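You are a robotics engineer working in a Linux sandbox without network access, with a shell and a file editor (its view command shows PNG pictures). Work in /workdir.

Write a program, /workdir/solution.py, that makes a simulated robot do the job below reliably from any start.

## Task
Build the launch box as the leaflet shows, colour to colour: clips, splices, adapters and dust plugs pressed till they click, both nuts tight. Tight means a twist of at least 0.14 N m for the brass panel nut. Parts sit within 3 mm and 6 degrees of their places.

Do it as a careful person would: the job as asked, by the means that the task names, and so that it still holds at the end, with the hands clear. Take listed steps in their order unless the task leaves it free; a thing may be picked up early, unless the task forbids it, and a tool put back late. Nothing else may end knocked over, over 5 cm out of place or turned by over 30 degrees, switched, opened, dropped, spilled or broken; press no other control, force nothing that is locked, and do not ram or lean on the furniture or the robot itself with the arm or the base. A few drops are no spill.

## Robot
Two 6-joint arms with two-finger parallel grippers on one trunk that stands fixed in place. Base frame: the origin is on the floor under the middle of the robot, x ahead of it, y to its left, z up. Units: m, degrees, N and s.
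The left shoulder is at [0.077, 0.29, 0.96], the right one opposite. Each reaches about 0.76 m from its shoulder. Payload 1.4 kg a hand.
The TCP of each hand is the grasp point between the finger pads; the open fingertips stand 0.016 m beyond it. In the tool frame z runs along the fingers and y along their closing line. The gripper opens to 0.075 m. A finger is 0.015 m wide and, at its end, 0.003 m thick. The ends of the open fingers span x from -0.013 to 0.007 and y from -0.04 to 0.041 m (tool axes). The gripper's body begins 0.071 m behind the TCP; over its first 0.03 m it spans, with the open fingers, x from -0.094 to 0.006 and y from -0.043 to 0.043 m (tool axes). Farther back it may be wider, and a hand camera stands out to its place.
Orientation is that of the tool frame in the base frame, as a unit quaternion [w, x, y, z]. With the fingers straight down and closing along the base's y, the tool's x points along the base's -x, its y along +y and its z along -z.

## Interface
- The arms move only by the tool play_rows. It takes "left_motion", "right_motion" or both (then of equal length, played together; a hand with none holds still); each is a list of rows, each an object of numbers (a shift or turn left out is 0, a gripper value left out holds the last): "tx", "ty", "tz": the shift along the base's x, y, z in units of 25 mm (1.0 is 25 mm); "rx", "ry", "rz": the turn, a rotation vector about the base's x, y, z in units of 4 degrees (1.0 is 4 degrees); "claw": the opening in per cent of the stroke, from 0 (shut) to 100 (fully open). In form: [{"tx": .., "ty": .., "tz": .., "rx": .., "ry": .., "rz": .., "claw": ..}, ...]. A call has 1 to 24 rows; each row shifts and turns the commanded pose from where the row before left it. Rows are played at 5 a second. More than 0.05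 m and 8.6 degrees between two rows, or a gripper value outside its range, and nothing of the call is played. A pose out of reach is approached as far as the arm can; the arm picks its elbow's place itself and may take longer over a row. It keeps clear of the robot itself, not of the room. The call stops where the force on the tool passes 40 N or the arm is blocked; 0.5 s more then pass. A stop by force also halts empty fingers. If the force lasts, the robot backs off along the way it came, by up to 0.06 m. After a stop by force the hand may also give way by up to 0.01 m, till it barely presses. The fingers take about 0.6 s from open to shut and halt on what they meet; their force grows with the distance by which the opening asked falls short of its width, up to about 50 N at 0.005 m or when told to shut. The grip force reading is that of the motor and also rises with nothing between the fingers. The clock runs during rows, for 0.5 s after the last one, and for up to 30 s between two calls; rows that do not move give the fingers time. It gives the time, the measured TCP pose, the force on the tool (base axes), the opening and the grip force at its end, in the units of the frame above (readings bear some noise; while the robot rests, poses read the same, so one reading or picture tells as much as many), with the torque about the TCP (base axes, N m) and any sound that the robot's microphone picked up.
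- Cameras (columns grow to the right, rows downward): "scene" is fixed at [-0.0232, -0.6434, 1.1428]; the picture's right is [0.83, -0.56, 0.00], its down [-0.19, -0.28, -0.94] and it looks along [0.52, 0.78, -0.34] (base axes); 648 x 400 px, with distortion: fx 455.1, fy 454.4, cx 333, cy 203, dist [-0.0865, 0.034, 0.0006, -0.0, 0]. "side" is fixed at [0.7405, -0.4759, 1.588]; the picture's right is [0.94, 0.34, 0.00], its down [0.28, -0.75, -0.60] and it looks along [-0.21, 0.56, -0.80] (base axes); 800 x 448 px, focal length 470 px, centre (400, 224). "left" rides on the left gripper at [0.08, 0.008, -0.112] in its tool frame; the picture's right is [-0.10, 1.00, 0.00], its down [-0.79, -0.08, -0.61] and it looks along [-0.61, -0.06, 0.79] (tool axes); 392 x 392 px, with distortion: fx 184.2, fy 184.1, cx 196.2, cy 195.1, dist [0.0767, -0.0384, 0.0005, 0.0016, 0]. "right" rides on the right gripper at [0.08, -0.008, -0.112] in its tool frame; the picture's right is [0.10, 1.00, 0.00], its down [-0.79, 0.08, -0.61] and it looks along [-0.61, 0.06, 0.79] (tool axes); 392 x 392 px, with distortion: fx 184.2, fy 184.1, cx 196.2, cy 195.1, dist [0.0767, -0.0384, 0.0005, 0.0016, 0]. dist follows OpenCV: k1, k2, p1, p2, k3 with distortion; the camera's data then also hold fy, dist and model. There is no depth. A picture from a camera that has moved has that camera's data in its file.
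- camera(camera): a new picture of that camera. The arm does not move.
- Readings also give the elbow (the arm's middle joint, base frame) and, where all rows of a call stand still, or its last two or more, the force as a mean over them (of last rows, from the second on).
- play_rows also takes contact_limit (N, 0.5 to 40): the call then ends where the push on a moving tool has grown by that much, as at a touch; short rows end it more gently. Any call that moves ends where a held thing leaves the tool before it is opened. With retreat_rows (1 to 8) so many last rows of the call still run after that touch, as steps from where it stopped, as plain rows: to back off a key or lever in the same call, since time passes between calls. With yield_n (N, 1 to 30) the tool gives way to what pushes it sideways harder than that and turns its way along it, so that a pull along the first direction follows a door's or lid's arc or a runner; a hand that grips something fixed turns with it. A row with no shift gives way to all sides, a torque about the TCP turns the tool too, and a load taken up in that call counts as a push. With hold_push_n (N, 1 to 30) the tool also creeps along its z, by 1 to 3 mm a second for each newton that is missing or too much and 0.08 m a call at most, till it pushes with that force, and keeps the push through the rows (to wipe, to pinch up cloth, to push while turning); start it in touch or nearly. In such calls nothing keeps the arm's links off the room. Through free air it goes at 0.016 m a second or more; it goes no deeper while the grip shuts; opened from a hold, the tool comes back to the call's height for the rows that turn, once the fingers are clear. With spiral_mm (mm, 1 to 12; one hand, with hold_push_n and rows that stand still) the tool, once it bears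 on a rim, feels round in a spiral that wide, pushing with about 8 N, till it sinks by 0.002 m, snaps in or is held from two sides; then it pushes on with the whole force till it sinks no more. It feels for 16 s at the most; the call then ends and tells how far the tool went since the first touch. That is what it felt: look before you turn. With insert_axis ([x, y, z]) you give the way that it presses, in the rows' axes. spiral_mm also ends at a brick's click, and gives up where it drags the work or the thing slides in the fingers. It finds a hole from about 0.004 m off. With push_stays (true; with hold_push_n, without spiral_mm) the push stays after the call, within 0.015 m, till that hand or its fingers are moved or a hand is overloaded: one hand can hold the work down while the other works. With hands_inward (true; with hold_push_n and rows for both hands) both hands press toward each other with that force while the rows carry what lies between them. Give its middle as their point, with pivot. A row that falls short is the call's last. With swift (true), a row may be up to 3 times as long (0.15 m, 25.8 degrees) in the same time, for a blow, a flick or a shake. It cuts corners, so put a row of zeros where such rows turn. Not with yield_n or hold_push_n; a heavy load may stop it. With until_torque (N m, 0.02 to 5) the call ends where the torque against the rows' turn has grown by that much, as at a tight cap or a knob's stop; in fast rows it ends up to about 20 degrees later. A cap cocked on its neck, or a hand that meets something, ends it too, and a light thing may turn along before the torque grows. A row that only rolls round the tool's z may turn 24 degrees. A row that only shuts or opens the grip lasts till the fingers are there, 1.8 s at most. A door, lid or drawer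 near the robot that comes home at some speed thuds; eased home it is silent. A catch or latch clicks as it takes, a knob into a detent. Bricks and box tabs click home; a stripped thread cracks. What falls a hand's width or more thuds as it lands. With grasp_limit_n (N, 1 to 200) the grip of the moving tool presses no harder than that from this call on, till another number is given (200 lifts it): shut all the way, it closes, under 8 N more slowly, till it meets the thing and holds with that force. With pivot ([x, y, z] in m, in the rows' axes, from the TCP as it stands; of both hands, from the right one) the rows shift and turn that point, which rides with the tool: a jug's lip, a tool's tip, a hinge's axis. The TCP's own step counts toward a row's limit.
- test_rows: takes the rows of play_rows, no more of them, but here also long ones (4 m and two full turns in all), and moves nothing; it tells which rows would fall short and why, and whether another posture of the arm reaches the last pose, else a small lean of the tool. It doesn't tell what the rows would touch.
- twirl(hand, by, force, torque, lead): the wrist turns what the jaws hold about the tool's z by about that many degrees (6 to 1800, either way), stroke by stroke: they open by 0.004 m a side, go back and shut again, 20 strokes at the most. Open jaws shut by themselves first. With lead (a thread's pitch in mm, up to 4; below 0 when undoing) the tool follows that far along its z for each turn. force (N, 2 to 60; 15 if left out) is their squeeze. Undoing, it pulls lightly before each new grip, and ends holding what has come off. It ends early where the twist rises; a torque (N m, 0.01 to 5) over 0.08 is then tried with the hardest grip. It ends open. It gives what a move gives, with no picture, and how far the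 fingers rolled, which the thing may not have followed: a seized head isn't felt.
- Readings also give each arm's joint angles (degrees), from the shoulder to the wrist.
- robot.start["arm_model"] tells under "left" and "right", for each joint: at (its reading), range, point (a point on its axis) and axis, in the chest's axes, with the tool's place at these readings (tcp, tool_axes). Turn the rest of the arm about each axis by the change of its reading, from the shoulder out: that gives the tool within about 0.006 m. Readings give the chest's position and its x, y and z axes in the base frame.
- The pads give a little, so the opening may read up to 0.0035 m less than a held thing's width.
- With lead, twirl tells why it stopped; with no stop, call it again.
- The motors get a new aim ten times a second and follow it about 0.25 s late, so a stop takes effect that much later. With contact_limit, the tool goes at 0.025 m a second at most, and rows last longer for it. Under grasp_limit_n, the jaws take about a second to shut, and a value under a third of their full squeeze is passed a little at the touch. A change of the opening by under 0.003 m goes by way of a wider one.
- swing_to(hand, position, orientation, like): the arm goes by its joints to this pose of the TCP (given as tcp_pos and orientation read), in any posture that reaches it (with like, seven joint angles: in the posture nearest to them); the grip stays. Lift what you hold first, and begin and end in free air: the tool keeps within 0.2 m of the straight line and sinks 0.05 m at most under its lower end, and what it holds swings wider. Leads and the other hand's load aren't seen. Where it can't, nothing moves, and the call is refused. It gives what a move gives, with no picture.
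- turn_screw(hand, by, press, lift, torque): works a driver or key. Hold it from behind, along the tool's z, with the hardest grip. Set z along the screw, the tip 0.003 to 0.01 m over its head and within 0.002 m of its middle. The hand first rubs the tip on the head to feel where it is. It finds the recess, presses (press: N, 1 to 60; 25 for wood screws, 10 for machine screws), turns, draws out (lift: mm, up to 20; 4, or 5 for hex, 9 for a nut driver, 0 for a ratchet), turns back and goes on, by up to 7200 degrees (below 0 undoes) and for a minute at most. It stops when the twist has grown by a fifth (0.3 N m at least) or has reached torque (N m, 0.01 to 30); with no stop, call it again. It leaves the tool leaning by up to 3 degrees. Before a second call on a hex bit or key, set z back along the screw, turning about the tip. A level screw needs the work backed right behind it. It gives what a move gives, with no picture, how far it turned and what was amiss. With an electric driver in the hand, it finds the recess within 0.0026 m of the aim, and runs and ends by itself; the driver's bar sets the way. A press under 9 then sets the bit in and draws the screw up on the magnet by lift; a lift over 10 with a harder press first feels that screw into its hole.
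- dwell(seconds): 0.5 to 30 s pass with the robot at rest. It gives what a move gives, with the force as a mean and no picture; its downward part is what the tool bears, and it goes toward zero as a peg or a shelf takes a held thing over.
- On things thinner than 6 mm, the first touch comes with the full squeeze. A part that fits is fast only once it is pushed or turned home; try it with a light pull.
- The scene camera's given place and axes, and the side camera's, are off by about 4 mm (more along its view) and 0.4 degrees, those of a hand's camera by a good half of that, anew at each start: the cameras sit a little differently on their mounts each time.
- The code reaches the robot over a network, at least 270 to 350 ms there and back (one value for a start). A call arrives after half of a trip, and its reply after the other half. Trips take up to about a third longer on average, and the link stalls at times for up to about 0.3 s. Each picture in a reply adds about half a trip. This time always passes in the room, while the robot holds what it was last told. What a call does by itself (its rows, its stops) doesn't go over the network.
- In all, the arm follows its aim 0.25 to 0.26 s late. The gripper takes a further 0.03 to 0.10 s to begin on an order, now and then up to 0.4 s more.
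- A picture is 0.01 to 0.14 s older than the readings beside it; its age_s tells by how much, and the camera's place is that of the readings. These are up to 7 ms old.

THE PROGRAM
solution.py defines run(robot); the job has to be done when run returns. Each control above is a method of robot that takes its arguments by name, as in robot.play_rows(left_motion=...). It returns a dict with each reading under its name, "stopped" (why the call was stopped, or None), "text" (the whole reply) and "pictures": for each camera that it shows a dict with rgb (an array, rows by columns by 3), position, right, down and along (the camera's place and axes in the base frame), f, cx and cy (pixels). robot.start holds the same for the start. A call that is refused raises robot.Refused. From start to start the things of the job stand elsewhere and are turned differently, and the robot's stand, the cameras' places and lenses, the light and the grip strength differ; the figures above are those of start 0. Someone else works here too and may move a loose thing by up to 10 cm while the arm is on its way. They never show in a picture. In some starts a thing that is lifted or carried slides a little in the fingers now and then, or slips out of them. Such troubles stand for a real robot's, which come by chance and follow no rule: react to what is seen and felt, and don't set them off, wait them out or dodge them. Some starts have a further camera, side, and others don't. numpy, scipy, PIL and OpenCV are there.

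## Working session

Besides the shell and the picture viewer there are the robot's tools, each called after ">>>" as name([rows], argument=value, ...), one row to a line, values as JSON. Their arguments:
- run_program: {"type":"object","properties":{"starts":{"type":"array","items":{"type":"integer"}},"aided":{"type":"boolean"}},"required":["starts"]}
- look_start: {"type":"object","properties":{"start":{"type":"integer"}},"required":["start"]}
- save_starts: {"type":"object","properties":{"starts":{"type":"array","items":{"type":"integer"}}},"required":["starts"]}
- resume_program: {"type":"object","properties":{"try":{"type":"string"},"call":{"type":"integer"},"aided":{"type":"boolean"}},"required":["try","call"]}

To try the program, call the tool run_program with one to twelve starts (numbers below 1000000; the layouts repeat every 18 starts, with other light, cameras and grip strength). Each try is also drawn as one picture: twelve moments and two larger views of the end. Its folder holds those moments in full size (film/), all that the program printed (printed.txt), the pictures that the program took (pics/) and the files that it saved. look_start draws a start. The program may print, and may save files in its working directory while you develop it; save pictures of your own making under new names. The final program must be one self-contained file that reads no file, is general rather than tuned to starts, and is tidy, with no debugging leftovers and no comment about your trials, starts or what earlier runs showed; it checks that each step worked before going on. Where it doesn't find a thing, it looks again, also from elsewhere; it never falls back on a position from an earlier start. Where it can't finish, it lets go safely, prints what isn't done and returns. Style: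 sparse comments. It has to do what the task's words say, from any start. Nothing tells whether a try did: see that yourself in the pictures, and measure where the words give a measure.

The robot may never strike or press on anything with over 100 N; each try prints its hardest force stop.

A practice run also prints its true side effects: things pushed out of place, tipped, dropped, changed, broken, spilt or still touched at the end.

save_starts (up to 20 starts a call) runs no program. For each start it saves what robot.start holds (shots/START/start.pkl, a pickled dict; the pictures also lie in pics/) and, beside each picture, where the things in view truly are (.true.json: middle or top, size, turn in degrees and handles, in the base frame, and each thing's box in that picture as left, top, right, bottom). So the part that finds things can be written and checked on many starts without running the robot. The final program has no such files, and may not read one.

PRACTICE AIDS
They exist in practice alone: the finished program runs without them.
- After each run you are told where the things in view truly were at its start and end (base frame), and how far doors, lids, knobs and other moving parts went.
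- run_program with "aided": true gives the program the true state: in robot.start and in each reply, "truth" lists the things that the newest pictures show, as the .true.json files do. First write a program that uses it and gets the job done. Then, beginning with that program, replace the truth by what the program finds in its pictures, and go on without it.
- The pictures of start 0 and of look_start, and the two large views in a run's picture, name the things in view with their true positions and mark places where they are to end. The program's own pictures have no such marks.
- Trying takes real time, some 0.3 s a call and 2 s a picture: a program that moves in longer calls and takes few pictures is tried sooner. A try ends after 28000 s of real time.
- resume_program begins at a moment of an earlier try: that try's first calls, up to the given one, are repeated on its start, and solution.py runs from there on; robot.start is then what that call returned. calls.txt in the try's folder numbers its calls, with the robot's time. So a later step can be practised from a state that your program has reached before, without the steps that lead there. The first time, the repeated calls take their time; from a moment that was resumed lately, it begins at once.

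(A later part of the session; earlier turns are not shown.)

```bash
cd /workdir; cat src/d_world.py
```

```text
# ---------------------------------------------------------------- what stands where

FREE = np.eye(6)
CASE, PANEL = Model(case_solids()), Model(panel_solids())
SHUT_CASE = Model(case_solids(), raised(panel_solids(), LEDGE))
SEATED_PANEL = Model(panel_solids(), raised(case_solids(), -LEDGE))
FORM = dict(SHAPE, case=CASE, panel=PANEL)
KINDS = {RED: ['clip'], ORANGE: ['spool'], PURPLE: ['splice'], WARM: ['spool', 'nut', 'adapter', 'plug'],
         GREEN: ['adapter', 'plug'], TEAL: ['adapter', 'plug'], BLUE: ['adapter', 'plug']}
AREA = dict(spool=2500e-6, clip=500e-6, splice=300e-6, nut=470e-6, adapter=400e-6, plug=200e-6)
BRASS_SATURATION = 0.5
TRAY_FLOOR = 6 * MM
CELL = 0.005
CELLS = np.stack(np.meshgrid(np.arange(0.24, 0.88, CELL), np.arange(-0.52, 0.78, CELL), TABLE), -1)[:, :, 0]


class Thing:
    """A part, the case, the panel or a fixture. Its pose is kept relative to the thing or arm that it is on."""

    def __init__(self, kind, hue=None, T=None, form=None):
        self.kind, self.hue, self.local, self.own_form = kind, hue, T, form
        self.on = self.taken = self.origin = None
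        self.blobs, self.failed = [], []
        self.known = self.grounded = False
        self.turned = 0.0

    @property
    def form(self):
        return self.own_form or FORM[self.kind]

    @property
    def held(self):
        return isinstance(self.on, Arm)

    @property
    def T(self):
        return self.local if self.on is None else (self.on.tool if self.held else self.on.T) @ self.local

    @property
    def centre(self):
        return apply(self.T, self.form.middle)

    @property
    def hull(self):
        return apply(self.T, self.form.hull)

    @property
    def lift(self):
        return self.hull[:, 2].min() - TABLE

    @property
    def girth(self):
        return norm((self.hull - self.centre)[:, :2], axis=1).max()

    def spacing(self, X):
        """How far points are from the thing's footprint."""
        if self.kind in SHAPE:
            return norm(X[..., :2] - self.centre[:2], axis=-1) - self.girth
        d = abs(apply(inv(self.T), X)[..., :2]) - self.form.size[:2] / 2
        return norm(np.maximum(d, 0), axis=-1) + np.minimum(d.max(-1), 0)

    def put(self, T):
        if isinstance(self.on, Thing):
            self.on.put(T @ inv(self.local))
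        else:
            self.local = inv(self.on.tool) @ T if self.held else T

    def doubt(self, kind):
        """How unlike that kind the part's blobs are."""
        if self.known:
            return 0.0 if kind == self.kind else np.inf
        area = np.median([b.area(self.centre) for b in self.blobs])
        return 3 * abs(np.log(area / AREA[kind])) + off_colour(self.blobs, kind) + 1 / len(self.blobs)

    def sighted(self, blob, height):
        self.blobs = [b for b in self.blobs if b.whole] + [blob]
        centre = triangulate(self.blobs, height)
        self.local = pose(p=centre - self.form.middle)
        self.kind = min(KINDS[self.hue], key=self.doubt)
        self.local = pose(p=centre - self.form.middle)


def off_colour(blobs, kind):
    brass = np.percentile([b.saturation for b in blobs], 75) > BRASS_SATURATION
    return blobs[0].hue == WARM and kind != 'spool' and brass != (kind == 'nut')


def triangulate(blobs, height, weight=0.03):
    across = [np.eye(3) - np.outer(b.ray, b.ray) for b in blobs]
    return np.linalg.solve(sum(across) + weight * np.outer(UP, UP),
                           sum(A @ b.eye for A, b in zip(across, blobs)) + weight * height * UP)


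def rests(kind, leaning):
    """The orientations in which a part can come to rest, each with the turns to try and a handicap."""
    shape, full = SHAPE[kind], rad(np.arange(0, 360, 22.5))
    turns = full[:1] if shape.lathed else full[:8]
    if leaning:
        slants = [rot_y(rad(a)) @ rot_z(rad(b)) for a in (35, 130) for b in ([0] if shape.lathed else [0, 90])]
        return [(R, full, 1.5) for R in slants] + [(np.eye(3), turns, 1.4)]
    overturned = [(rot_x(np.pi), turns, 1.35)] if kind in ('nut', 'clip', 'splice') else []
    return [(np.eye(3), turns, 1.0)] + [(R, full, 1.09 if kind == 'splice' else 1.15) for R in shape.sides()] + overturned


def fixture(X):
    """A tray or the leaflet as a box round its outline X. Only the leaflet's near side lies on the table."""
    leaflet = X[:, 0].max() > 0.8

    def bulk(R):
        return (X @ R)[:, 0].mean() - (X @ R)[:, 0].min() if leaflet else np.ptp(X @ R, axis=0)[:2].prod()

    R = min((rot_z(a) for a in rad(range(-45, 45))), key=bulk)
    low, high = (X @ R).min(0), (X @ R).max(0)
    dx, dy, _ = (high - low) / MM + 4
    solids = [box(0, 0, 0, 50, dx, dy)] if leaflet else [box(0, 0, 0, 6, dx, dy), box(0, 0, 0, 15, dx - 16, dy - 16)]
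    return Thing('leaflet' if leaflet else 'tray', T=pose(R, R @ (low + high) / 2), form=Solids(solids))


def clearance(X, thing, cap):
    near = X[norm(X - thing.centre, axis=1) < thing.form.radius + cap]
    return min(cap, thing.form.distances(apply(inv(thing.T), near)).min()) if len(near) else cap


class Bench:
    """All that is known of the table top."""

    def __init__(self):
        self.case, self.panel = Thing('case'), Thing('panel')
        self.parts, self.fixtures, self.reserved, self.strays = [], [], [], []
        self.edges = None

    @property
    def frames(self):
        return [t for t in (self.case, self.panel) if t.local is not None]

    @property
    def things(self):
        return self.frames + self.parts + self.fixtures

    @property
    def loose(self):
        return [p for p in self.parts if p.on is None]

    @property
    def shut(self):
        return self.panel.on is self.case

    @contextlib.contextmanager
    def keeping_off(self, place):
        """Nothing is set down on the place meanwhile."""
        self.reserved.append(place)
        try:
            yield place
        finally:
            self.reserved.remove(place)

    def model(self, frame):
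        return frame.form if not self.shut else SHUT_CASE if frame is self.case else SEATED_PANEL

    def on_show(self):
        """The held part and those fitted parts that the panel does not cover."""
        return [p for p in self.parts if p.on and (not self.shut or p.kind in ('nut', 'adapter', 'plug'))]

    def first_hit(self, eye, rays):
        """How far each ray goes before it meets case or panel."""
        return np.min([np.full(len(rays), np.inf)] + [
            f.form.cast(apply(inv(f.T), eye), rays @ f.T[:3, :3])[0] for f in self.frames], axis=0)

    def open_to(self, eye, X, margin):
        return self.first_hit(eye, unit(X - eye)) > norm(X - eye, axis=1) - margin

    def in_plain_sight(self, eye, centre, radius):
        return self.open_to(eye, centre + radius * np.r_[[[0, 0, 0]], FREE[:2, :3], -FREE[:2, :3]], radius).all()

    # ------------------------------------------------------------ case and panel

    def marks(self, frame):
        if frame is self.panel:
            return [(CLASS[k], c) for _, c, _, k in PANEL.paint]
        wound = {p.hue for p in self.parts if p.on is self.case and p.kind == 'spool'}
        return [(CLASS[k], np.array([x, y, 30 if CLASS[k] in wound else 9]) * MM) for k, (x, y) in HUBS.items()]

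    def guesses(self, view, frame):
        """Poses of the frame that put its coloured marks on blobs."""
        marks, z = self.marks(frame), TABLE if frame.local is None else frame.T[2, 3]
        blobs = {hue: view.blobs(hue)[:6] for hue, _ in marks}
        out = []
        for (hue_a, a), (hue_b, b) in itertools.combinations(marks, 2):
            for A, B in itertools.product(blobs[hue_a], blobs[hue_b]):
                A, B = A.at_height(z + a[2]), B.at_height(z + b[2])
                if norm(b - a) > 0.07 and abs(norm((B - A)[:2]) / norm((b - a)[:2]) - 1) < 0.16:
                    R = rot_z(bearing(B - A) - bearing(b - a))
                    T = pose(R, (A + B) / 2 - R @ (a + b) / 2)
                    uv = np.int32(np.clip(view.pixel(apply(T, [c for _, c in marks])) + 0.5, 0, view.size - 1))
                    hits = np.mean(view.colours[uv[:, 1], uv[:, 0]] == [hue for hue, _ in marks])
                    if hits >= 0.5 or frame is self.case:
                        out.append((hits, T))
        return [T for _, T in sorted(out, key=lambda o: -o[0])[:4]]

    def spot(self, view, frame, spread, least=130, search=True):
        """The frame's pose in the camera's frame, the share of its edges met, and the information on it."""
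        model, camera = self.model(frame), inv(view.T)
        pieces = [apply(p.T, np.vstack(rings(s))) for p in self.on_show() for s in p.form.solids]
        if frame is self.case and not self.shut and self.panel.local is not None and self.panel.lift > 0.02:
            pieces.append(self.panel.hull)
        view.hidden = view.hand | view.covered(pieces, 3)
        fits = [(None, 0.0, None)]
        if frame.local is not None:
            fits.append(fit_edges(view, model, camera @ frame.T, (6, 4, 2.5, 2), spread, least))
        if search and fits[-1][1] < 0.75:
            for T, turn in itertools.product(self.guesses(view, frame), rad([0, -7, 7])):
                if fits[-1][1] < 0.75:
                    fits.append(fit_edges(view, model, camera @ T @ pose(rot_z(turn)), (9, 6, 4, 2.5, 2),
                                          np.maximum(spread, [0.02, 0.02, 0, 0, 0, 0.1]), max(least, 130)))
        return max(fits, key=lambda f: f[1])

    def trace(self, view, frame, least=130, search=True):
        """Updates where the frame stands by its own edges; returns its pose as this view has it, or None."""
        M, score, _ = self.spot(view, frame, [5 * MM, 5 * MM, 1.5 * MM, rad(0.4), rad(0.4), rad(2)], least, search)
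        if score < 0.58:
            return None
        T = view.T @ M
        frame.put(flat(T[0, 3], T[1, 3], yaw_of(T), TABLE if frame.local is None else frame.T[2, 3]))
        return T

    def track(self, view, frame, least=130, search=True):
        """Like trace. Once the case is shut, either frame tells where the other is, but for the play between them."""
        if not self.shut:
            return self.trace(view, frame, least, search)
        P = self.trace(view, self.panel, max(least, 130) if frame is self.case else least, False)
        if P is None:
            T = self.trace(view, self.case, max(least, 130), False)
            if T is not None:
                return T if frame is self.case else T @ self.panel.local
            P = self.trace(view, self.panel, least, search)
        if P is None or frame is self.panel:
            return P
        T = P @ inv(self.panel.local)
        M, score, _ = fit_edges(view, SHUT_CASE, inv(view.T) @ T, (2.5, 2), [0.3 * MM] * 2 + [1e-6] * 3 + [0.003], 60)
        return view.T @ M if score > 0.5 and norm(gap(T, view.T @ M)[:3]) < 2 * MM else T

    def sight_stud(self, view, turn):
        """With the panel lying on the studs, corrects the case's place by the bright one that shows in a hole.

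        The other hole cannot be seen into, so the case is also given a trial turn about this stud."""
        eye, P = view.T[:3, 3], view.tool @ self.panel.local
        xy = min(STUDS, key=lambda xy: norm(apply(P, np.array([*xy, 0]) * MM) - eye))
        hole, stud = apply(P, np.array([*xy, PLATE]) * MM), apply(self.case.T, np.array([*xy, STUD_TOP]) * MM)
        grid = np.mgrid[-6:6.1:0.25, -6:6.1:0.25, 0:1].reshape(3, -1).T * MM
        X, found = hole + grid[norm(grid, axis=1) < 2.8 * MM], hole
        if view.steepness(hole) < 0.8 or not view.shows(view.pixel(X)).all():
            return False
        if hole[2] > stud[2] - 1.5 * MM:
            light = view.sample(view.pixel(X)[None])[0].mean(1)
            X = X + (X - eye) * PLATE * MM / (eye - hole)[2]
            centres = X.mean(0) + grid[norm(grid, axis=1) < 5 * MM]
            masks = np.clip((2.5 * MM - norm(X - centres[:, None], axis=2)) / MM + 0.5, 0, 1)
            match = unit(masks - masks.mean(1, keepdims=True)) @ unit(light - light.mean())
            if match.max() < 0.8 or np.ptp(light) < 40:
                return False
            found = centres[match.argmax()]
        self.case.put(shifted(turned(self.case.T, UP * turn, stud), (found - stud) * [1, 1, 0]))
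        return True

    def calibrate(self, view):
        """Feeds the view's sightings of case and panel to the rig; tells whether one was taken."""
        rig, taken = view.arm.rig, False
        for frame in (self.case, self.panel):
            M, score, information = self.spot(view, frame, [0.02] * 3 + [0.08] * 3)
            if score < 0.62 or norm(M[:3, 3]) > 0.42:
                continue
            T = view.T @ M
            fits = frame.local is not None and rig.update(view, frame.kind, M, information)
            if not fits and (frame.local is None or score > 0.7 and norm(gap(frame.T, T)[:2]) > 0.015):
                rig.reset(frame.kind, T)
                fits = rig.update(view, frame.kind, M, information)
            if fits:
                frame.put(rig.place(frame.kind))
                view.arm.locate(view)
                taken = True
        return taken

    # ------------------------------------------------------------ the table

    def table_colours(self, view, X):
        """The view's colours at points of the table's plane, masked where it does not show them."""
        uv, away = view.pixel(X), X - view.T[:3, 3]
        view.hidden = view.hand | view.covered([t.hull for t in self.frames], 3)
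        shown = view.shows(uv) & (norm(away, axis=-1) < 0.45) & (away @ view.T[:3, 2] > 0.05)
        return np.ma.array(view.sample(uv).clip(0), mask=np.repeat(~shown[..., None], 3, -1))

    def edge(self, views, axis, start, end, span):
        """Where, going outward along an axis, the first long and sharp change of colour lies."""
        steps = np.arange(start, end, np.sign(end - start) * 2 * MM)
        X = steps[:, None, None] * FREE[axis, :3] + np.linspace(*span, 80)[:, None] * FREE[1 - axis, :3] + UP * TABLE
        rgb = np.ma.log(np.ma.concatenate([self.table_colours(view, X) for view in views], 1) + 10)
        change = abs(rgb[4:] - rgb[:-4]).max(2)
        return steps[4:][np.argmax(np.r_[(np.ma.median(change, 1).filled(1) > 0.11)[:-1], True])]

    def chart(self, views):
        """Finds the table's extent and the white things on it: trays and the leaflet."""
        self.edges = [self.edge(views, 0, 0.42, 0.24, (-0.3, 0.52)), self.edge(views, 1, 0.44, 0.85, (0.37, 0.75)),
                      self.edge(views, 1, -0.25, -0.6, (0.37, 0.75)) + 0.035]
        seen, white = np.zeros((2,) + CELLS.shape[:2])
        for view in views:
            rgb = self.table_colours(view, CELLS)
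            shown = ~rgb.mask[..., 0]
            light, saturation = rgb.data[shown].mean(1), hue_saturation(rgb.data[shown] / view.cast)[1]
            seen[shown] += 1
            white[shown] += (saturation < 0.25) & (light > 1.5 * np.percentile(np.r_[light[saturation < 0.2], 100], 35))
        self.fixtures = []
        white = cv2.morphologyEx(np.uint8((white > 0.5 * seen) & (self.from_edge(CELLS) > 0)), cv2.MORPH_CLOSE, np.ones((3, 3)))
        for contour in cv2.findContours(white, cv2.RETR_EXTERNAL, cv2.CHAIN_APPROX_NONE)[0]:
            if cv2.contourArea(contour) * CELL ** 2 > 0.002:
                self.fixtures.append(fixture(CELLS[contour[:, 0, 1], contour[:, 0, 0]]))

    def from_edge(self, X):
        near, left, right = self.edges
        return np.min([X[..., 0] - near, left - X[..., 1], X[..., 1] - right], axis=0)

    # ------------------------------------------------------------ small parts

    def paint(self, view, hue, but=None):
        """Where this colour shows without there being a loose part."""
        pieces = [p.hull for p in self.on_show() if p.hue == hue and p is not but]
        for frame in self.frames:
            marks = frame.form.paint[:1] if self.shut and frame is self.case else frame.form.paint
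            pieces += [apply(frame.T, np.vstack(rings(s))) for s in marks if CLASS[s[3]] == hue]
        return view.covered(pieces, 4)

    def height_for(self, blob):
        """The likely height of a blob's middle."""
        on_panel = self.shut and self.case.spacing(blob.at_height(TABLE + 0.06)) < 0
        return TABLE + (0.06 if on_panel else 0.01)

    def in_print(self, X):
        return any(t.kind == 'leaflet' and t.spacing(X) < -4 * MM for t in self.fixtures)

    def notice(self, view):
        """Adds the loose parts that the view shows and forgets those that it shows to be gone."""
        eye = view.T[:3, 3]
        for hue in HUES:
            loose, met = [p for p in self.loose if p.hue == hue], []
            paint = self.paint(view, hue)
            for blob in view.blobs(hue, paint):
                part = min(loose, key=lambda p: blob.miss(p.centre) - p.form.radius, default=None)
                if part is None or blob.miss(part.centre) > part.form.radius + 7 * MM:
                    X = blob.at_height(self.height_for(blob))
                    plausible = (self.from_edge(X) > -0.015 and X[0] < 0.8 and norm(X - eye) < 0.42 and not self.in_print(X)
                                 and (90e-6 if blob.whole else 250e-6) < blob.area(X) < 5000e-6
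                                 and (hue == PURPLE or blob.slenderness() < 3.5)
                                 and not any(k == hue and blob.miss(Y) < 0.012 for k, Y in self.strays))
                    if not plausible:
                        continue
                    part = Thing(KINDS[hue][0], hue)
                    loose.append(part)
                    self.parts.append(part)
                if part not in met and not part.known and (blob.whole or not part.blobs):
                    part.sighted(blob, self.height_for(blob))
                met.append(part)
            for part in loose:
                if self.in_print(part.centre) or part not in met and self.surely_gone(view, part, paint):
                    self.parts.remove(part)

    def surely_gone(self, view, part, paint):
        eye, place = view.T[:3, 3], view.covered([part.hull], 2)
        screen = view.covered([t.hull for t in self.things if t.held], 3)
        return (norm(part.centre - eye) < 0.34 and view.shows(view.pixel(part.hull), 6).all() and place.any()
                and not (view.hand | screen | paint | (view.colours > 0))[place].any()
                and self.in_plain_sight(eye, part.centre, 6 * MM))

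    def blob_of(self, view, part):
        centre, radius = part.centre, part.form.radius
        near = [b for b in view.blobs(part.hue, self.paint(view, part.hue, part)) if b.miss(centre) < radius + 7 * MM]
        return max(near, key=lambda b: b.angle * np.exp(-(b.miss(centre) / radius) ** 2), default=None)

    def patch(self, view, part, centre, radius):
        eye, screened = view.T[:3, 3], view.fingers.copy()
        if not self.in_plain_sight(eye, centre, radius):
            v, u = np.nonzero(view.covered([centre + radius * np.r_[np.eye(3), -np.eye(3)] * 1.8]))
            near = self.first_hit(eye, view.rays(np.c_[u, v]) @ view.T[:3, :3].T) < norm(centre - eye) - radius
            screened[v[near], u[near]] = True
        others = [p.hull for p in self.loose if p.hue == part.hue and p is not part]
        others += [t.hull for t in self.fixtures if t.kind == 'leaflet' and part.hue == WARM]
        return Patch(view, part.hue, centre, radius, screened, self.paint(view, part.hue, part) | view.covered(others, 3))

    def identify(self, part, views):
        """Finds a part's kind and pose from two views; False if they show no such part."""
        blobs = [self.blob_of(view, part) for view in views]
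        if None in blobs:
            return False
        X = triangulate(blobs, part.centre[2], 0.003)
        if max(b.miss(X) for b in blobs) > 5 * MM:
            return False
        big = np.mean([b.area(X) for b in blobs]) > 1000e-6
        kinds = KINDS[part.hue]
        if part.hue == WARM:
            kinds = ['spool'] if big else kinds[1:]
        patches = [self.patch(view, part, X, max(SHAPE[k].radius for k in kinds) + 3 * MM) for view in views]
        fits, propped = [], any(t is not part and t.spacing(X) < 0.012 for t in self.things)
        for leaning, kind in itertools.product((False, True), kinds):
            if leaning and (big or not propped or min(f[0] for f in fits) < 0.05):
                break
            shape, freedom = SHAPE[kind], list(range(6)) if leaning else [0, 1, 2, 5]
            for R, turns, handicap in rests(kind, leaning):
                trials = [pose(rot_z(a) @ R, X - rot_z(a) @ R @ shape.middle) for a in turns]
                start = min(trials, key=lambda T: sum(np.sum(p.misfit(shape, T) ** 2) for p in patches))
                for T in [start] + [turned(start, UP * np.pi, X)] * int(kind == 'splice' and abs(R[2, 2]) < 0.5):
                    T, cost = fit_part(shape, patches, T, FREE[freedom], np.repeat([0.01, 0.5], 3)[freedom], 4 + 3 * leaning)
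                    fits.append((cost * handicap * (1 + off_colour(blobs, kind)), kind, T))
        cost, kind, T = min(fits, key=lambda f: f[0])
        if cost > 0.35:
            return False
        part.kind, part.local, part.known = kind, T, True
        self.ground(part)
        return True

    def ground(self, part):
        """Sets a part down on the table or on a tray unless something else may bear it."""
        under = [t for t in self.things if t is not part and t.spacing(part.centre) < 3 * MM]
        on_tray = any(t.kind == 'tray' and t.spacing(part.centre) < -6 * MM for t in under)
        floor = TRAY_FLOOR if on_tray else 0.0
        part.grounded = part.lift < floor + (2.5 * MM if under else 8 * MM if part.failed else np.inf)
        if part.grounded:
            part.put(shifted(part.T, UP * (floor - part.lift)))

    def correct(self, view, part, turning=True):
        """Refits a standing part; False if it is not there. A grazing view tells its height, not its turn."""
        steep, blob = view.steepness(part.centre), self.blob_of(view, part)
        rise, turns = np.interp(steep, [0.25, 0.6], [0.8, 0.3]), [UP] * int(turning and steep > 0.36)
        return blob is not None and (self.refit(view, part, rise, turns, blob) or steep < 0.45 and blob.miss(part.centre) < 3 * MM)

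    def refit(self, view, part, rise, turns, blob=None):
        """Corrects a part's pose across the line of sight; rise weighs height against place. False: no fit."""
        T, ray = part.T, unit(part.centre - view.T[:3, 3])
        side = unit(np.cross(UP, ray))
        ways = np.array([side, unit(np.cross(ray, side) * [1, 1, rise ** 2])])
        if blob and blob.whole and blob.miss(part.centre) > 4 * MM + 0.1 * part.form.radius:
            steps = np.linalg.solve(np.column_stack([*ways, -blob.ray]), blob.eye - part.centre)
            T = shifted(T, steps[:2] @ ways)
        turns = [a for a in turns if not part.form.lathed or abs(a @ T[:3, 2]) < 0.9]
        freedom = [np.r_[w, 0, 0, 0] for w in ways] + [np.r_[0, 0, 0, a] for a in turns]
        patch = self.patch(view, part, apply(T, part.form.middle), part.form.radius + 4 * MM)
        T, cost = fit_part(part.form, [patch], T, freedom, [0.01] * 2 + [0.2] * len(turns))
        if cost < 0.3:
            part.put(T)
        return cost < 0.3
```

```bash
cd /workdir; cat src/e_plan.py
```

```text
# ---------------------------------------------------------------- where to look from and how to get there

def viewpoints(bench, arm, target, distances, unlike=None):
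    """Poses from which the hand camera sees the target clear of the hand, the best first."""
    ahead, options = bearing(target - arm.base), []
    for turn, pitch, gaze, distance in itertools.product(rad([0, -45, 45, -90, 90]), rad(range(-20, 51, 10)),
                                                         rad([2, 16]), distances):
        R = downward(ahead + turn, pitch)
        sight = R @ [-np.sin(gaze), 0, np.cos(gaze)]
        T = pose(R, target - distance * sight - R @ arm.camera[:3, 3])
        q = inverse(arm.side, T)
        angle = np.pi if unlike is None else norm(aligning(sight, unit(target - unlike.T[:3, 3])))
        if slack(q) > 6 and q[2] > rad(34) and T[2, 3] > TABLE + 0.06 and angle > rad(12):
            cost = distance / 0.05 + (np.arccos(-sight[2]) / rad(22)) ** 2 + abs(q - arm.q).max() / rad(100)
            options.append((cost + max(0.0, 28 - np.degrees(angle)) / 2, T))
    for _, T in sorted(options, key=lambda o: o[0]):
        X = apply(T, hand_points(STROKE))
        if (slack(arm.solve(T)) > 2 and all(clearance(X, t, 0.03) > 0.025 for t in bench.things)
                and bench.in_plain_sight(apply(T, arm.camera[:3, 3]), target, 0.012)):
            yield T


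def calibration_poses(arm, target, count, rng):
    """Poses with widely different wrist angles that all show the target."""
    out = []
    for _ in range(20000):
        R = rot(rad(rng.normal(0, 16, 3)) * [1, 1, 0]) @ downward(rng.uniform(-np.pi, np.pi))
        sight = R @ arm.camera[:3, :3] @ unit(np.array([rng.uniform(-0.5, 0.5), rng.uniform(-0.65, -0.25), 1]))
        T = pose(R, target - rng.uniform(0.2, 0.3) * sight - R @ arm.camera[:3, 3])
        q = inverse(arm.side, T)
        if slack(q) > 10 and q[2] > rad(42) and R[2, 2] < -0.75 and 0.86 < T[2, 3] < 0.97 and 0.3 < T[0, 3] < 0.62:
            out.append((q[5], T))
            if len(out) == 5 * count:
                break
    return [T for _, T in sorted(out, key=lambda o: o[0] * np.sign(0.01 - arm.q[5]))[2::5]]


def outline(thing):
    """Points all over a thing's underside, in its own frame."""
    if thing.kind in SHAPE:
        return thing.form.hull
    x, y = (np.linspace(-s / 2, s / 2, int(s / 0.02) + 2) for s in thing.form.size[:2])
    return np.array(list(itertools.product(x, y, [0.0])))


def route(bench, arm, goal, opening):
    """Joint vectors that lead to the goal over everything on the table."""
    end = arm.solve(goal)
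    if slack(end) < 0:
        raise Trouble('a pose is out of reach')
    X = hand_points(opening)[::3]
    if arm.load:
        X = np.r_[X, apply(arm.load.local, outline(arm.load))]

    def line(a, b):
        return list(np.linspace(a, b, int(abs((b - a) / rad([5, 6, 8, 8, 10, 20])).max()) + 2))

    def farthest(path):
        return max(apply(arm.tool_at(q, 0), X)[:, 0].max() for q in path)

    path = line(arm.q, end)
    if farthest(path) > max(0.67, farthest([arm.q, end]) + 0.01):
        via = np.r_[(arm.q[0] + end[0]) / 2, rad([40, 90, 50]), (arm.q[4:] + end[4:]) / 2]
        path = min(path, line(arm.q, via) + line(via, end)[1:], key=farthest)
    lifts = []
    for q in path:
        Y = apply(arm.tool_at(q, 0), X)
        floor = np.full(len(Y), TABLE + (0.11 if bench.case.local is None else 0.05))
        if bench.case.local is not None and not bench.case.held:
            floor[bench.case.spacing(Y) < 0.035] = TABLE + (0.1 if bench.shut else 0.08)
        lifts.append(max(0.0, (floor + (0.012 if arm.weight else 0) - Y[:, 2]).max()))
    stops = []
    for i, q in enumerate(path):
        lift = max(lifts[max(i - 1, 0):i + 2])
        high = inverse(arm.side, shifted(forward(arm.side, q), UP * lift))
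        stops.append(high if slack(high) > 1 else q + FREE[1] * lift / tool_jacobian(arm.side, q)[2, 1])
    return stops + [end]


# ---------------------------------------------------------------- the leaflet's steps

Step = namedtuple('Step', 'name kind hue frame seat')
# How far above its seat a part first meets it, and how far off it may be then (mm).
ENTRY = dict(spool=26.2, clip=7.8, splice=3, panel=8, nut=5.5, adapter=11, plug=7.6)
PLAY = dict(spool=0.9, clip=1.0, splice=1.5, panel=1.0, nut=1.6, adapter=0.7, plug=0.7)
STROKE_START, STROKE_ANGLE, THREAD = rad(-97), rad(205), rad(1530)


def leaflet():
    def at(xy, z):
        return pose(p=np.array([*xy, z]) * MM)

    return ([Step(f'{k} spool', 'spool', CLASS[k], 'case', at(xy, 4)) for k, xy in HUBS.items()]
            + [Step(f'clip on the {k} spool', 'clip', RED, 'case', at(xy, 30.5)) for k, xy in HUBS.items()]
            + [Step(f'splice {i + 1}', 'splice', PURPLE, 'case', at(xy, 16.5)) for i, xy in enumerate(CRADLES)]
            + [Step('panel', 'panel', None, 'case', at((0, 0), LEDGE))]
            + [Step(f'nut {i + 1}', 'nut', WARM, 'case', at(xy, 52.5)) for i, xy in enumerate(STUDS)]
            + [Step(f'{k} adapter', 'adapter', CLASS[k], 'panel', at(xy, -9)) for k, xy in PORTS.items()]
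            + [Step(f'{k} dust plug', 'plug', CLASS[k], 'panel', at(xy, 9)) for k, xy in PORTS.items()])


STEPS = leaflet()
PANEL_STEP = next(s for s in STEPS if s.kind == 'panel')


# ---------------------------------------------------------------- grasps and places

# Where the fingertips go (mm), the axis along which they close (None: any), width, length and a cost.
Hold = namedtuple('Hold', 'point axis width length cost')
HOLDS = dict(
    spool=[Hold((0, 0, 16), None, 56, 0, 0)],
    clip=[Hold((0, 0, 3), None, 23.7, 0, 0)],
    nut=[Hold((0, 0, 8), None, 21.2, 0, 0)],
    splice=[Hold((x, 0, 2), 1, 6.1, 25, abs(x) / 3) for x in (0, -9, 9)] + [Hold((0, 0, 1.5), 0, 37.8, 6, 3)],
    adapter=[Hold((0, 0, 16), 1, 11.2, 13, 0), Hold((0, 0, 16), 0, 13.1, 11, 1)],
    plug=[Hold((0, 0, 12), 1, 5.7, 11, 0), Hold((0, 0, 12), 0, 11.3, 6, 1.5)],
    panel=[Hold((0, 14, 12), 1, 13.3, 0, 0), Hold((0, 14, 16), 0, 65, 0, 2)],
    case=[Hold((0, y, 32), 1, 3, 0, 0) for y in (-66.5, 66.5)] + [Hold((x, 14, 32), 0, 3, 0, 1) for x in (-101.5, 101.5)])
LYING_HOLD = dict(spool=13, clip=6, nut=12, splice=3, adapter=21, plug=16)
Grasp = namedtuple('Grasp', 'cost tool grip opening width blocker')
Move = namedtuple('Move', 'cost arm grasp goal')


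def hand_at(point, yaw, pitch, roll=0.0):
    """The tool's pose that has the pads over a point and their lowest corner level with it."""
    R = downward(yaw, pitch) @ rot_z(roll)
    T = pose(R, point - R @ [np.interp(pitch, rad([-25, 0, 20, 55]), [-5, -1, 2, 11]) * MM, 0, TIP])
    return shifted(T, UP * (point[2] - apply(T, [[-5 * MM, 0, TIP], [6 * MM, 0, TIP]])[:, 2].min()))


def lowness(tool):
    """A cost for the nearness of the hand's body and camera to the table."""
    height = (BODY @ tool[2, :3]).min() + tool[2, 3] - TABLE
    return 4 * max(0.0, 1 - height / 0.012) ** 2 if height > MM else np.inf


def crowding(things, tool, opening):
    """A cost for the hand's nearness to things, and the loose part that is in its way."""
    fingers, body = np.split(apply(tool, hand_points(opening)), [len(FINGER_PAIR)])
    cost, blocker = 0.0 if fingers[:, 2].min() > TABLE + 0.5 * MM else np.inf, None
    for thing in things:
        over = np.maximum(thing.spacing(body), body[:, 2] - thing.hull[:, 2].max()).min()
        room = min(clearance(fingers, thing, 8 * MM), over - 2 * MM)
        cost += 6 * (1 - max(room, 0) / (8 * MM)) ** 2
        if room < 0.5 * MM:
            if thing.on or thing.kind not in SHAPE:
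                return np.inf, None
            cost, blocker = cost + 20, thing
    return cost, blocker


def attitudes(thing, distance, square):
    """The pitches and rolls of the hand to try, each with how far short of the hold it may stop."""
    if square and thing.kind in SHAPE:
        return [(0.0, 0.0, 0.0)]
    if distance < 0.66:
        pitches = [0, 10, 20, 28, 36, 43, 48, 53] + [-20, -30, -38] * int(tilt_of(thing.T) > rad(20))
        return itertools.product(rad(pitches), [0.0], [0.0])
    rolls = [0, -18, 18, -35, 35] if thing.kind in SHAPE else [0]
    return itertools.product(rad([40, 45, 49, 52, 54, 56, 58, 60, 62]), rad(rolls), np.arange(4) * 3 * MM)


def grasps(bench, arm, thing, count, square=False):
    """The cheapest ways to pick a thing up. Square ones close on its faces, a part's with an upright hand."""
    T, small, tilt, options = thing.T, thing.kind in SHAPE, tilt_of(thing.T), []
    for hold in HOLDS[thing.kind][:1 if square and small else None]:
        perched = thing.kind == 'splice' and not thing.grounded
        point, skews = apply(T, np.array(hold.point) * MM), rad([0, -15, 15, -30, 30] if small and not square else [0])
        if tilt > rad(20):
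            point = apply(T, np.array([hold.point[0], 0, LYING_HOLD[thing.kind]]) * MM)
            point[2] = max(point[2] - 4 * MM, TABLE + thing.lift + 1.5 * MM)
        point, out = point - UP * 2.5 * MM * perched, (point - arm.base) * [1, 1, 0]
        if hold.axis is not None:
            axes = [T[:3, hold.axis]]
        elif np.sin(tilt) > 0.3:
            axes = [unit(np.cross(UP, T[:3, 2]))]
        else:
            axes, skews = [rot_z(bearing(out) + a)[:, 1] for a in rad(range(0, 180, 15))], [0]
        for axis, side, skew in itertools.product(axes, (-1, 1), skews):
            yaw = bearing(axis) - side * np.pi / 2 + skew
            if norm(out) > 0.66 and abs(wrap(yaw - bearing(out))) > rad(50) or norm(out) > 0.76:
                continue
            for pitch, roll, short in attitudes(thing, norm(out), square):
                tool = hand_at(point - short * unit(out), yaw, pitch, roll)
                turn = aligning(side * axis, tool[:3, 1])
                cost = hold.cost + 15 * (perched and hold.axis == 1) + (norm(turn) / rad(15)) ** 2 + (pitch / rad(35)) ** 2 + arm.strain(tool) + lowness(tool)
                cost += (short / MM / (2.7 if small else 5)) ** 2 + 5 * sum(apart(tool, F, 8 * MM, 25) < 1 for F in thing.failed)
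                if cost < np.inf and norm(turn) < rad(42):
                    span = (hold.width + hold.length * np.sin(norm(turn))) * MM
                    options.append((cost, tool, inv(tool) @ turned(T, turn, point), span, hold.width * MM))
    others = [t for t in bench.things if t is not thing and (t.kind != 'tray' or thing.lift < 3 * MM)]
    found = []
    for cost, tool, grip, span, width in sorted(options, key=lambda o: o[0])[:3 * count]:
        cost += 8 * (small and not bench.in_plain_sight(apply(tool, arm.camera[:3, 3]), thing.centre, 8 * MM))
        for opening, extra in ((min(span + 0.016, STROKE), 0), (min(span + 0.009, STROKE), 2)):
            near, blocker = crowding(others, tool, opening)
            if near < np.inf and clearance(apply(tool, hand_points(opening)), thing, MM) > 0.5 * MM:
                found.append(Grasp(cost + near + extra, tool, grip, opening, width, blocker))
            if near < 2:
                break
    return sorted(found, key=lambda g: g.cost)[:count]


def pinched(part, tool, grip):
    """A part's pose once the fingers have turned and drawn it into line."""
    T, closing = part.T, tool[:3, 1]
    turn = aligning(T[:3, :3] @ grip[1, :3], closing)
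    if not part.form.lathed or norm(turn) > rad(10):
        T = turned(T, turn, apply(tool, [0, 0, TIP]))
    return shifted(T, closing * (closing @ (tool @ grip - T)[:3, 3]))


def seating(bench, arm, step, grip, width):
    """The cost of the best way round for a part in its seat, and that pose in the seat's frame."""
    F, thing = getattr(bench, step.frame).T, FORM[step.kind]
    turns = [0] if step.kind == 'panel' else range(0, 360, 10 if thing.lathed else 180)
    fitted = [t for t in bench.frames + bench.on_show() if not t.held and t.kind != step.kind or t.on is bench.panel]
    options = []
    for seat in (step.seat @ pose(rot_z(rad(a))) for a in turns):
        tool = F @ seat @ inv(grip)
        cost = arm.strain(tool) + arm.strain(shifted(tool, UP * (ENTRY[step.kind] * MM + 0.03)))
        if cost < np.inf:
            roll = inverse(arm.side, inv(arm.trunk()) @ tool)[5] - arm.rig.x[5]
            if step.kind == 'nut':
                cost = ((roll - STROKE_START) / rad(5)) ** 2
            else:
                cost += 2 * np.exp(-(roll / rad(35)) ** 2) + norm((apply(tool, arm.camera[:3, 3]) - F[:3, 3])[:2]) / 0.06
            options.append((cost, seat, tool))
    best = np.inf, None
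    for cost, seat, tool in sorted(options, key=lambda o: o[0]):
        if cost < best[0]:
            best = min(best, (cost + crowding(fitted, tool, width + 8 * MM)[0], seat), key=lambda o: o[0])
    return best


def direct(bench, arm, thing, step):
    """The best grasp with which the thing can go straight into its seat, or None."""
    if thing.kind in SHAPE and (tilt_of(thing.T) > rad(6) or thing.lift > 3 * MM or not thing.grounded):
        return None
    options = grasps(bench, arm, thing, 1 if thing.kind in SHAPE else 20, square=True)
    options = [g._replace(cost=g.cost + seating(bench, arm, step, g.grip, g.width)[0]) for g in options
               if -g.tool[2, 2] > np.cos(rad(40))]
    return min((g for g in options if g.cost < np.inf), key=lambda g: g.cost, default=None)


def places(bench, thing, rng, aside):
    """Random places for a thing, as x, y and yaw, with their costs; those of a part are for its middle."""
    base, small, count = shoulder('left'), thing.kind in SHAPE, 4000
    radius, ahead, yaw = rng.uniform([0.33, rad(-65), -np.pi], [0.62, rad(45), np.pi], (count, 3)).T
    if thing is bench.case:
        radius, ahead = rng.uniform([0.37, rad(-35)], [0.44, rad(35)], (count, 2)).T
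        yaw = ahead + rng.choice([-0.5, 0.5], count) * np.pi + rng.normal(0, rad(15), count)
    xy = base[:2] + radius[:, None] * np.c_[np.cos(ahead), np.sin(ahead)]

    def laid_out(X):
        Z = (xy @ [1, 1j])[:, None] + np.exp(1j * yaw)[:, None] * (X[:, :2] @ [1, 1j])
        return np.dstack([Z.real, Z.imag, np.full(Z.shape, TABLE)])

    X, girth = (laid_out(np.zeros((1, 3))), thing.girth) if small else (laid_out(outline(thing)), 0.0)
    cost = np.where(bench.from_edge(X).min(1) < girth + (0.035 if small else 0.012), np.inf, 0.0)
    for other in bench.things + bench.reserved:
        if other is not thing and not other.on:
            room = other.spacing(X).min(1) - girth
            movable = not small and (other.kind in SHAPE or other is bench.panel)
            cost += np.where(room > 0.015, 0, (12 if other is bench.panel else 3) if movable else np.inf)
            cost += np.clip(1 - room / (0.055 if other is bench.case else 0.04), 0, 1) ** 2 * (5 if small else 1.5)
    if thing is bench.case:
        seats = np.array([s.seat[:3, 3] for s in STEPS])
        reach = norm((laid_out(seats) - base)[..., :2], axis=2)
        cost += np.exp((reach.max(1) - 0.445) / 0.008) + np.exp((0.345 - reach.min(1)) / 0.008)
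        cost += np.clip(0.22 - xy[:, 1], 0, None) / 0.04
    elif small:
        cost += np.where(radius < 0.45, ((radius - 0.39) / 0.06) ** 2, 8 + 30 * (radius - 0.45))
        cost += 3 * (aside & (xy[:, 1] < 0.35))
    else:
        cost += ((radius - 0.48) / 0.1) ** 2
    order = np.argsort(cost)[:min(np.isfinite(cost).sum(), 1200)]
    return np.c_[xy, yaw][order], cost[order]


def levelled(tool):
    """The tool turned so that its closing line is level."""
    return turned(tool, aligning(tool[:3, 1], unit(tool[:3, 1] * [1, 1, 0])), tool[:3, 3])


def tiltings(thing, tool, grip):
    """Turns about the closing line that are worth making before a thing is set down, each with a cost."""
    T, axis = tool @ grip, tool[:3, 1]
    lean = np.arctan2(np.cross(UP, T[:3, 2]) @ axis, T[2, 2])
    if abs(T[:3, 2] @ axis) > 0.5:
        return [(0.0, 30)]
    if abs(lean) < rad(20):
        return [(-lean, 0)]
    foot = abs(np.cross(axis, T[:3, 2]) @ T[:3, :3])[:2] @ thing.form.half[0, :2]
    tipping = min(np.arctan2(foot, thing.form.middle[2]), rad(40))
    out = [(np.sign(lean) * share * tipping - lean, 5 * share ** 2) for share in (0, 0.3, 0.6)]
    return out + [(-np.sign(lean) * rad(75), 14 + foot / 0.002) if abs(lean) > rad(135) else (0.0, 15)]


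def prospect(bench, worker, thing, goal):
    """A cost for what remains to be done with a thing once it stands at the goal."""
    kept = thing.local, thing.on, thing.grounded
    thing.local, thing.on, thing.grounded = goal, None, True
    if thing.kind in SHAPE:
        thing.local = flat(goal[0, 3], goal[1, 3], yaw_of(goal))
        cost = min([8.0] + [0.5 * g.cost for g in grasps(bench, worker, thing, 1, square=True)])
    else:
        grasp = bench.panel.local is not None and not bench.shut and direct(bench, worker, bench.panel, PANEL_STEP)
        cost = min(0.3 * grasp.cost if grasp else np.inf, 5 if thing is bench.case else 14)
    thing.local, thing.on, thing.grounded = kept
    return cost


def transfer(bench, worker, holds, thing, rng, aside=False):
    """The best Move for a thing, by a random search over holds (an arm and a grasp) and places."""
    spots, costs = places(bench, thing, rng, aside)
    ways = sorted(((g.cost + extra, arm, g, rot(level[:3, 1] * turn) @ (level @ g.grip)[:3, :3], extra < 10)
                   for arm, g in holds for level in [levelled(g.tool)] for turn, extra in tiltings(thing, level, g.grip)),
                  key=lambda w: w[0])
    others = [t for t in bench.things if t is not thing and (thing.kind in SHAPE or t.kind not in SHAPE)]
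    best, looks = Move(np.inf, None, None, None), 0
    for u, v in rng.random((4000 if ways and len(spots) else 0, 2)):
        cost, arm, grasp, R, upright = ways[int(len(ways) * u ** 1.5)]
        i = int(len(spots) * v ** 2.5)
        cost += costs[i] * (1 if upright else 0.2)
        if cost >= best.cost or looks > 40:
            continue
        R = rot_z(spots[i, 2] - bearing(R[:, 0] if upright else R[:, 2])) @ R
        goal = pose(R, np.r_[spots[i, :2] - (R @ thing.form.middle)[:2], TABLE - (thing.form.hull @ R[2]).min()])
        drop = max(0.0, TABLE + 1.1 * MM - apply(goal @ inv(grasp.grip), hand_points(grasp.width + 0.012))[:, 2].min())
        goal = shifted(goal, UP * drop)
        tool = goal @ inv(grasp.grip)
        cost += arm.strain(tool) + lowness(tool) + drop / MM
        if not upright:
            home = arm.base - goal[:3, 3]
            cost += (wrap(spots[i, 2] - bearing(home)) / rad(30)) ** 2 + ((norm(home[:2]) - 0.46) / 0.06) ** 2
        if cost < best.cost:
            cost += arm.strain(shifted(tool, UP * 0.04)) + crowding(others, tool, grasp.width + 0.012)[0]
        if cost < best.cost and upright:
            cost, looks = cost + prospect(bench, worker, thing, goal), looks + 1
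        if cost < best.cost:
            best = Move(cost, arm, grasp, goal)
    if best.arm is None:
        raise Trouble(f'no way to move the {thing.kind}')
    return best


def next_offset(tried, play):
    """The offset most likely to find a hole that was missed at those tried (mm)."""
    grid = np.mgrid[-3:3.1:0.25, -3:3.1:0.25].reshape(2, -1).T
    belief = (1 + norm(grid, axis=1) ** 2 / 2) ** -2.5
    for miss in tried:
        belief *= 1 - 0.9 * np.exp(-(norm(grid - miss, axis=1) / play) ** 4)
    return grid[np.argmax(np.exp(-(norm(grid[:, None] - grid, axis=2) / play) ** 2) @ belief)]
```

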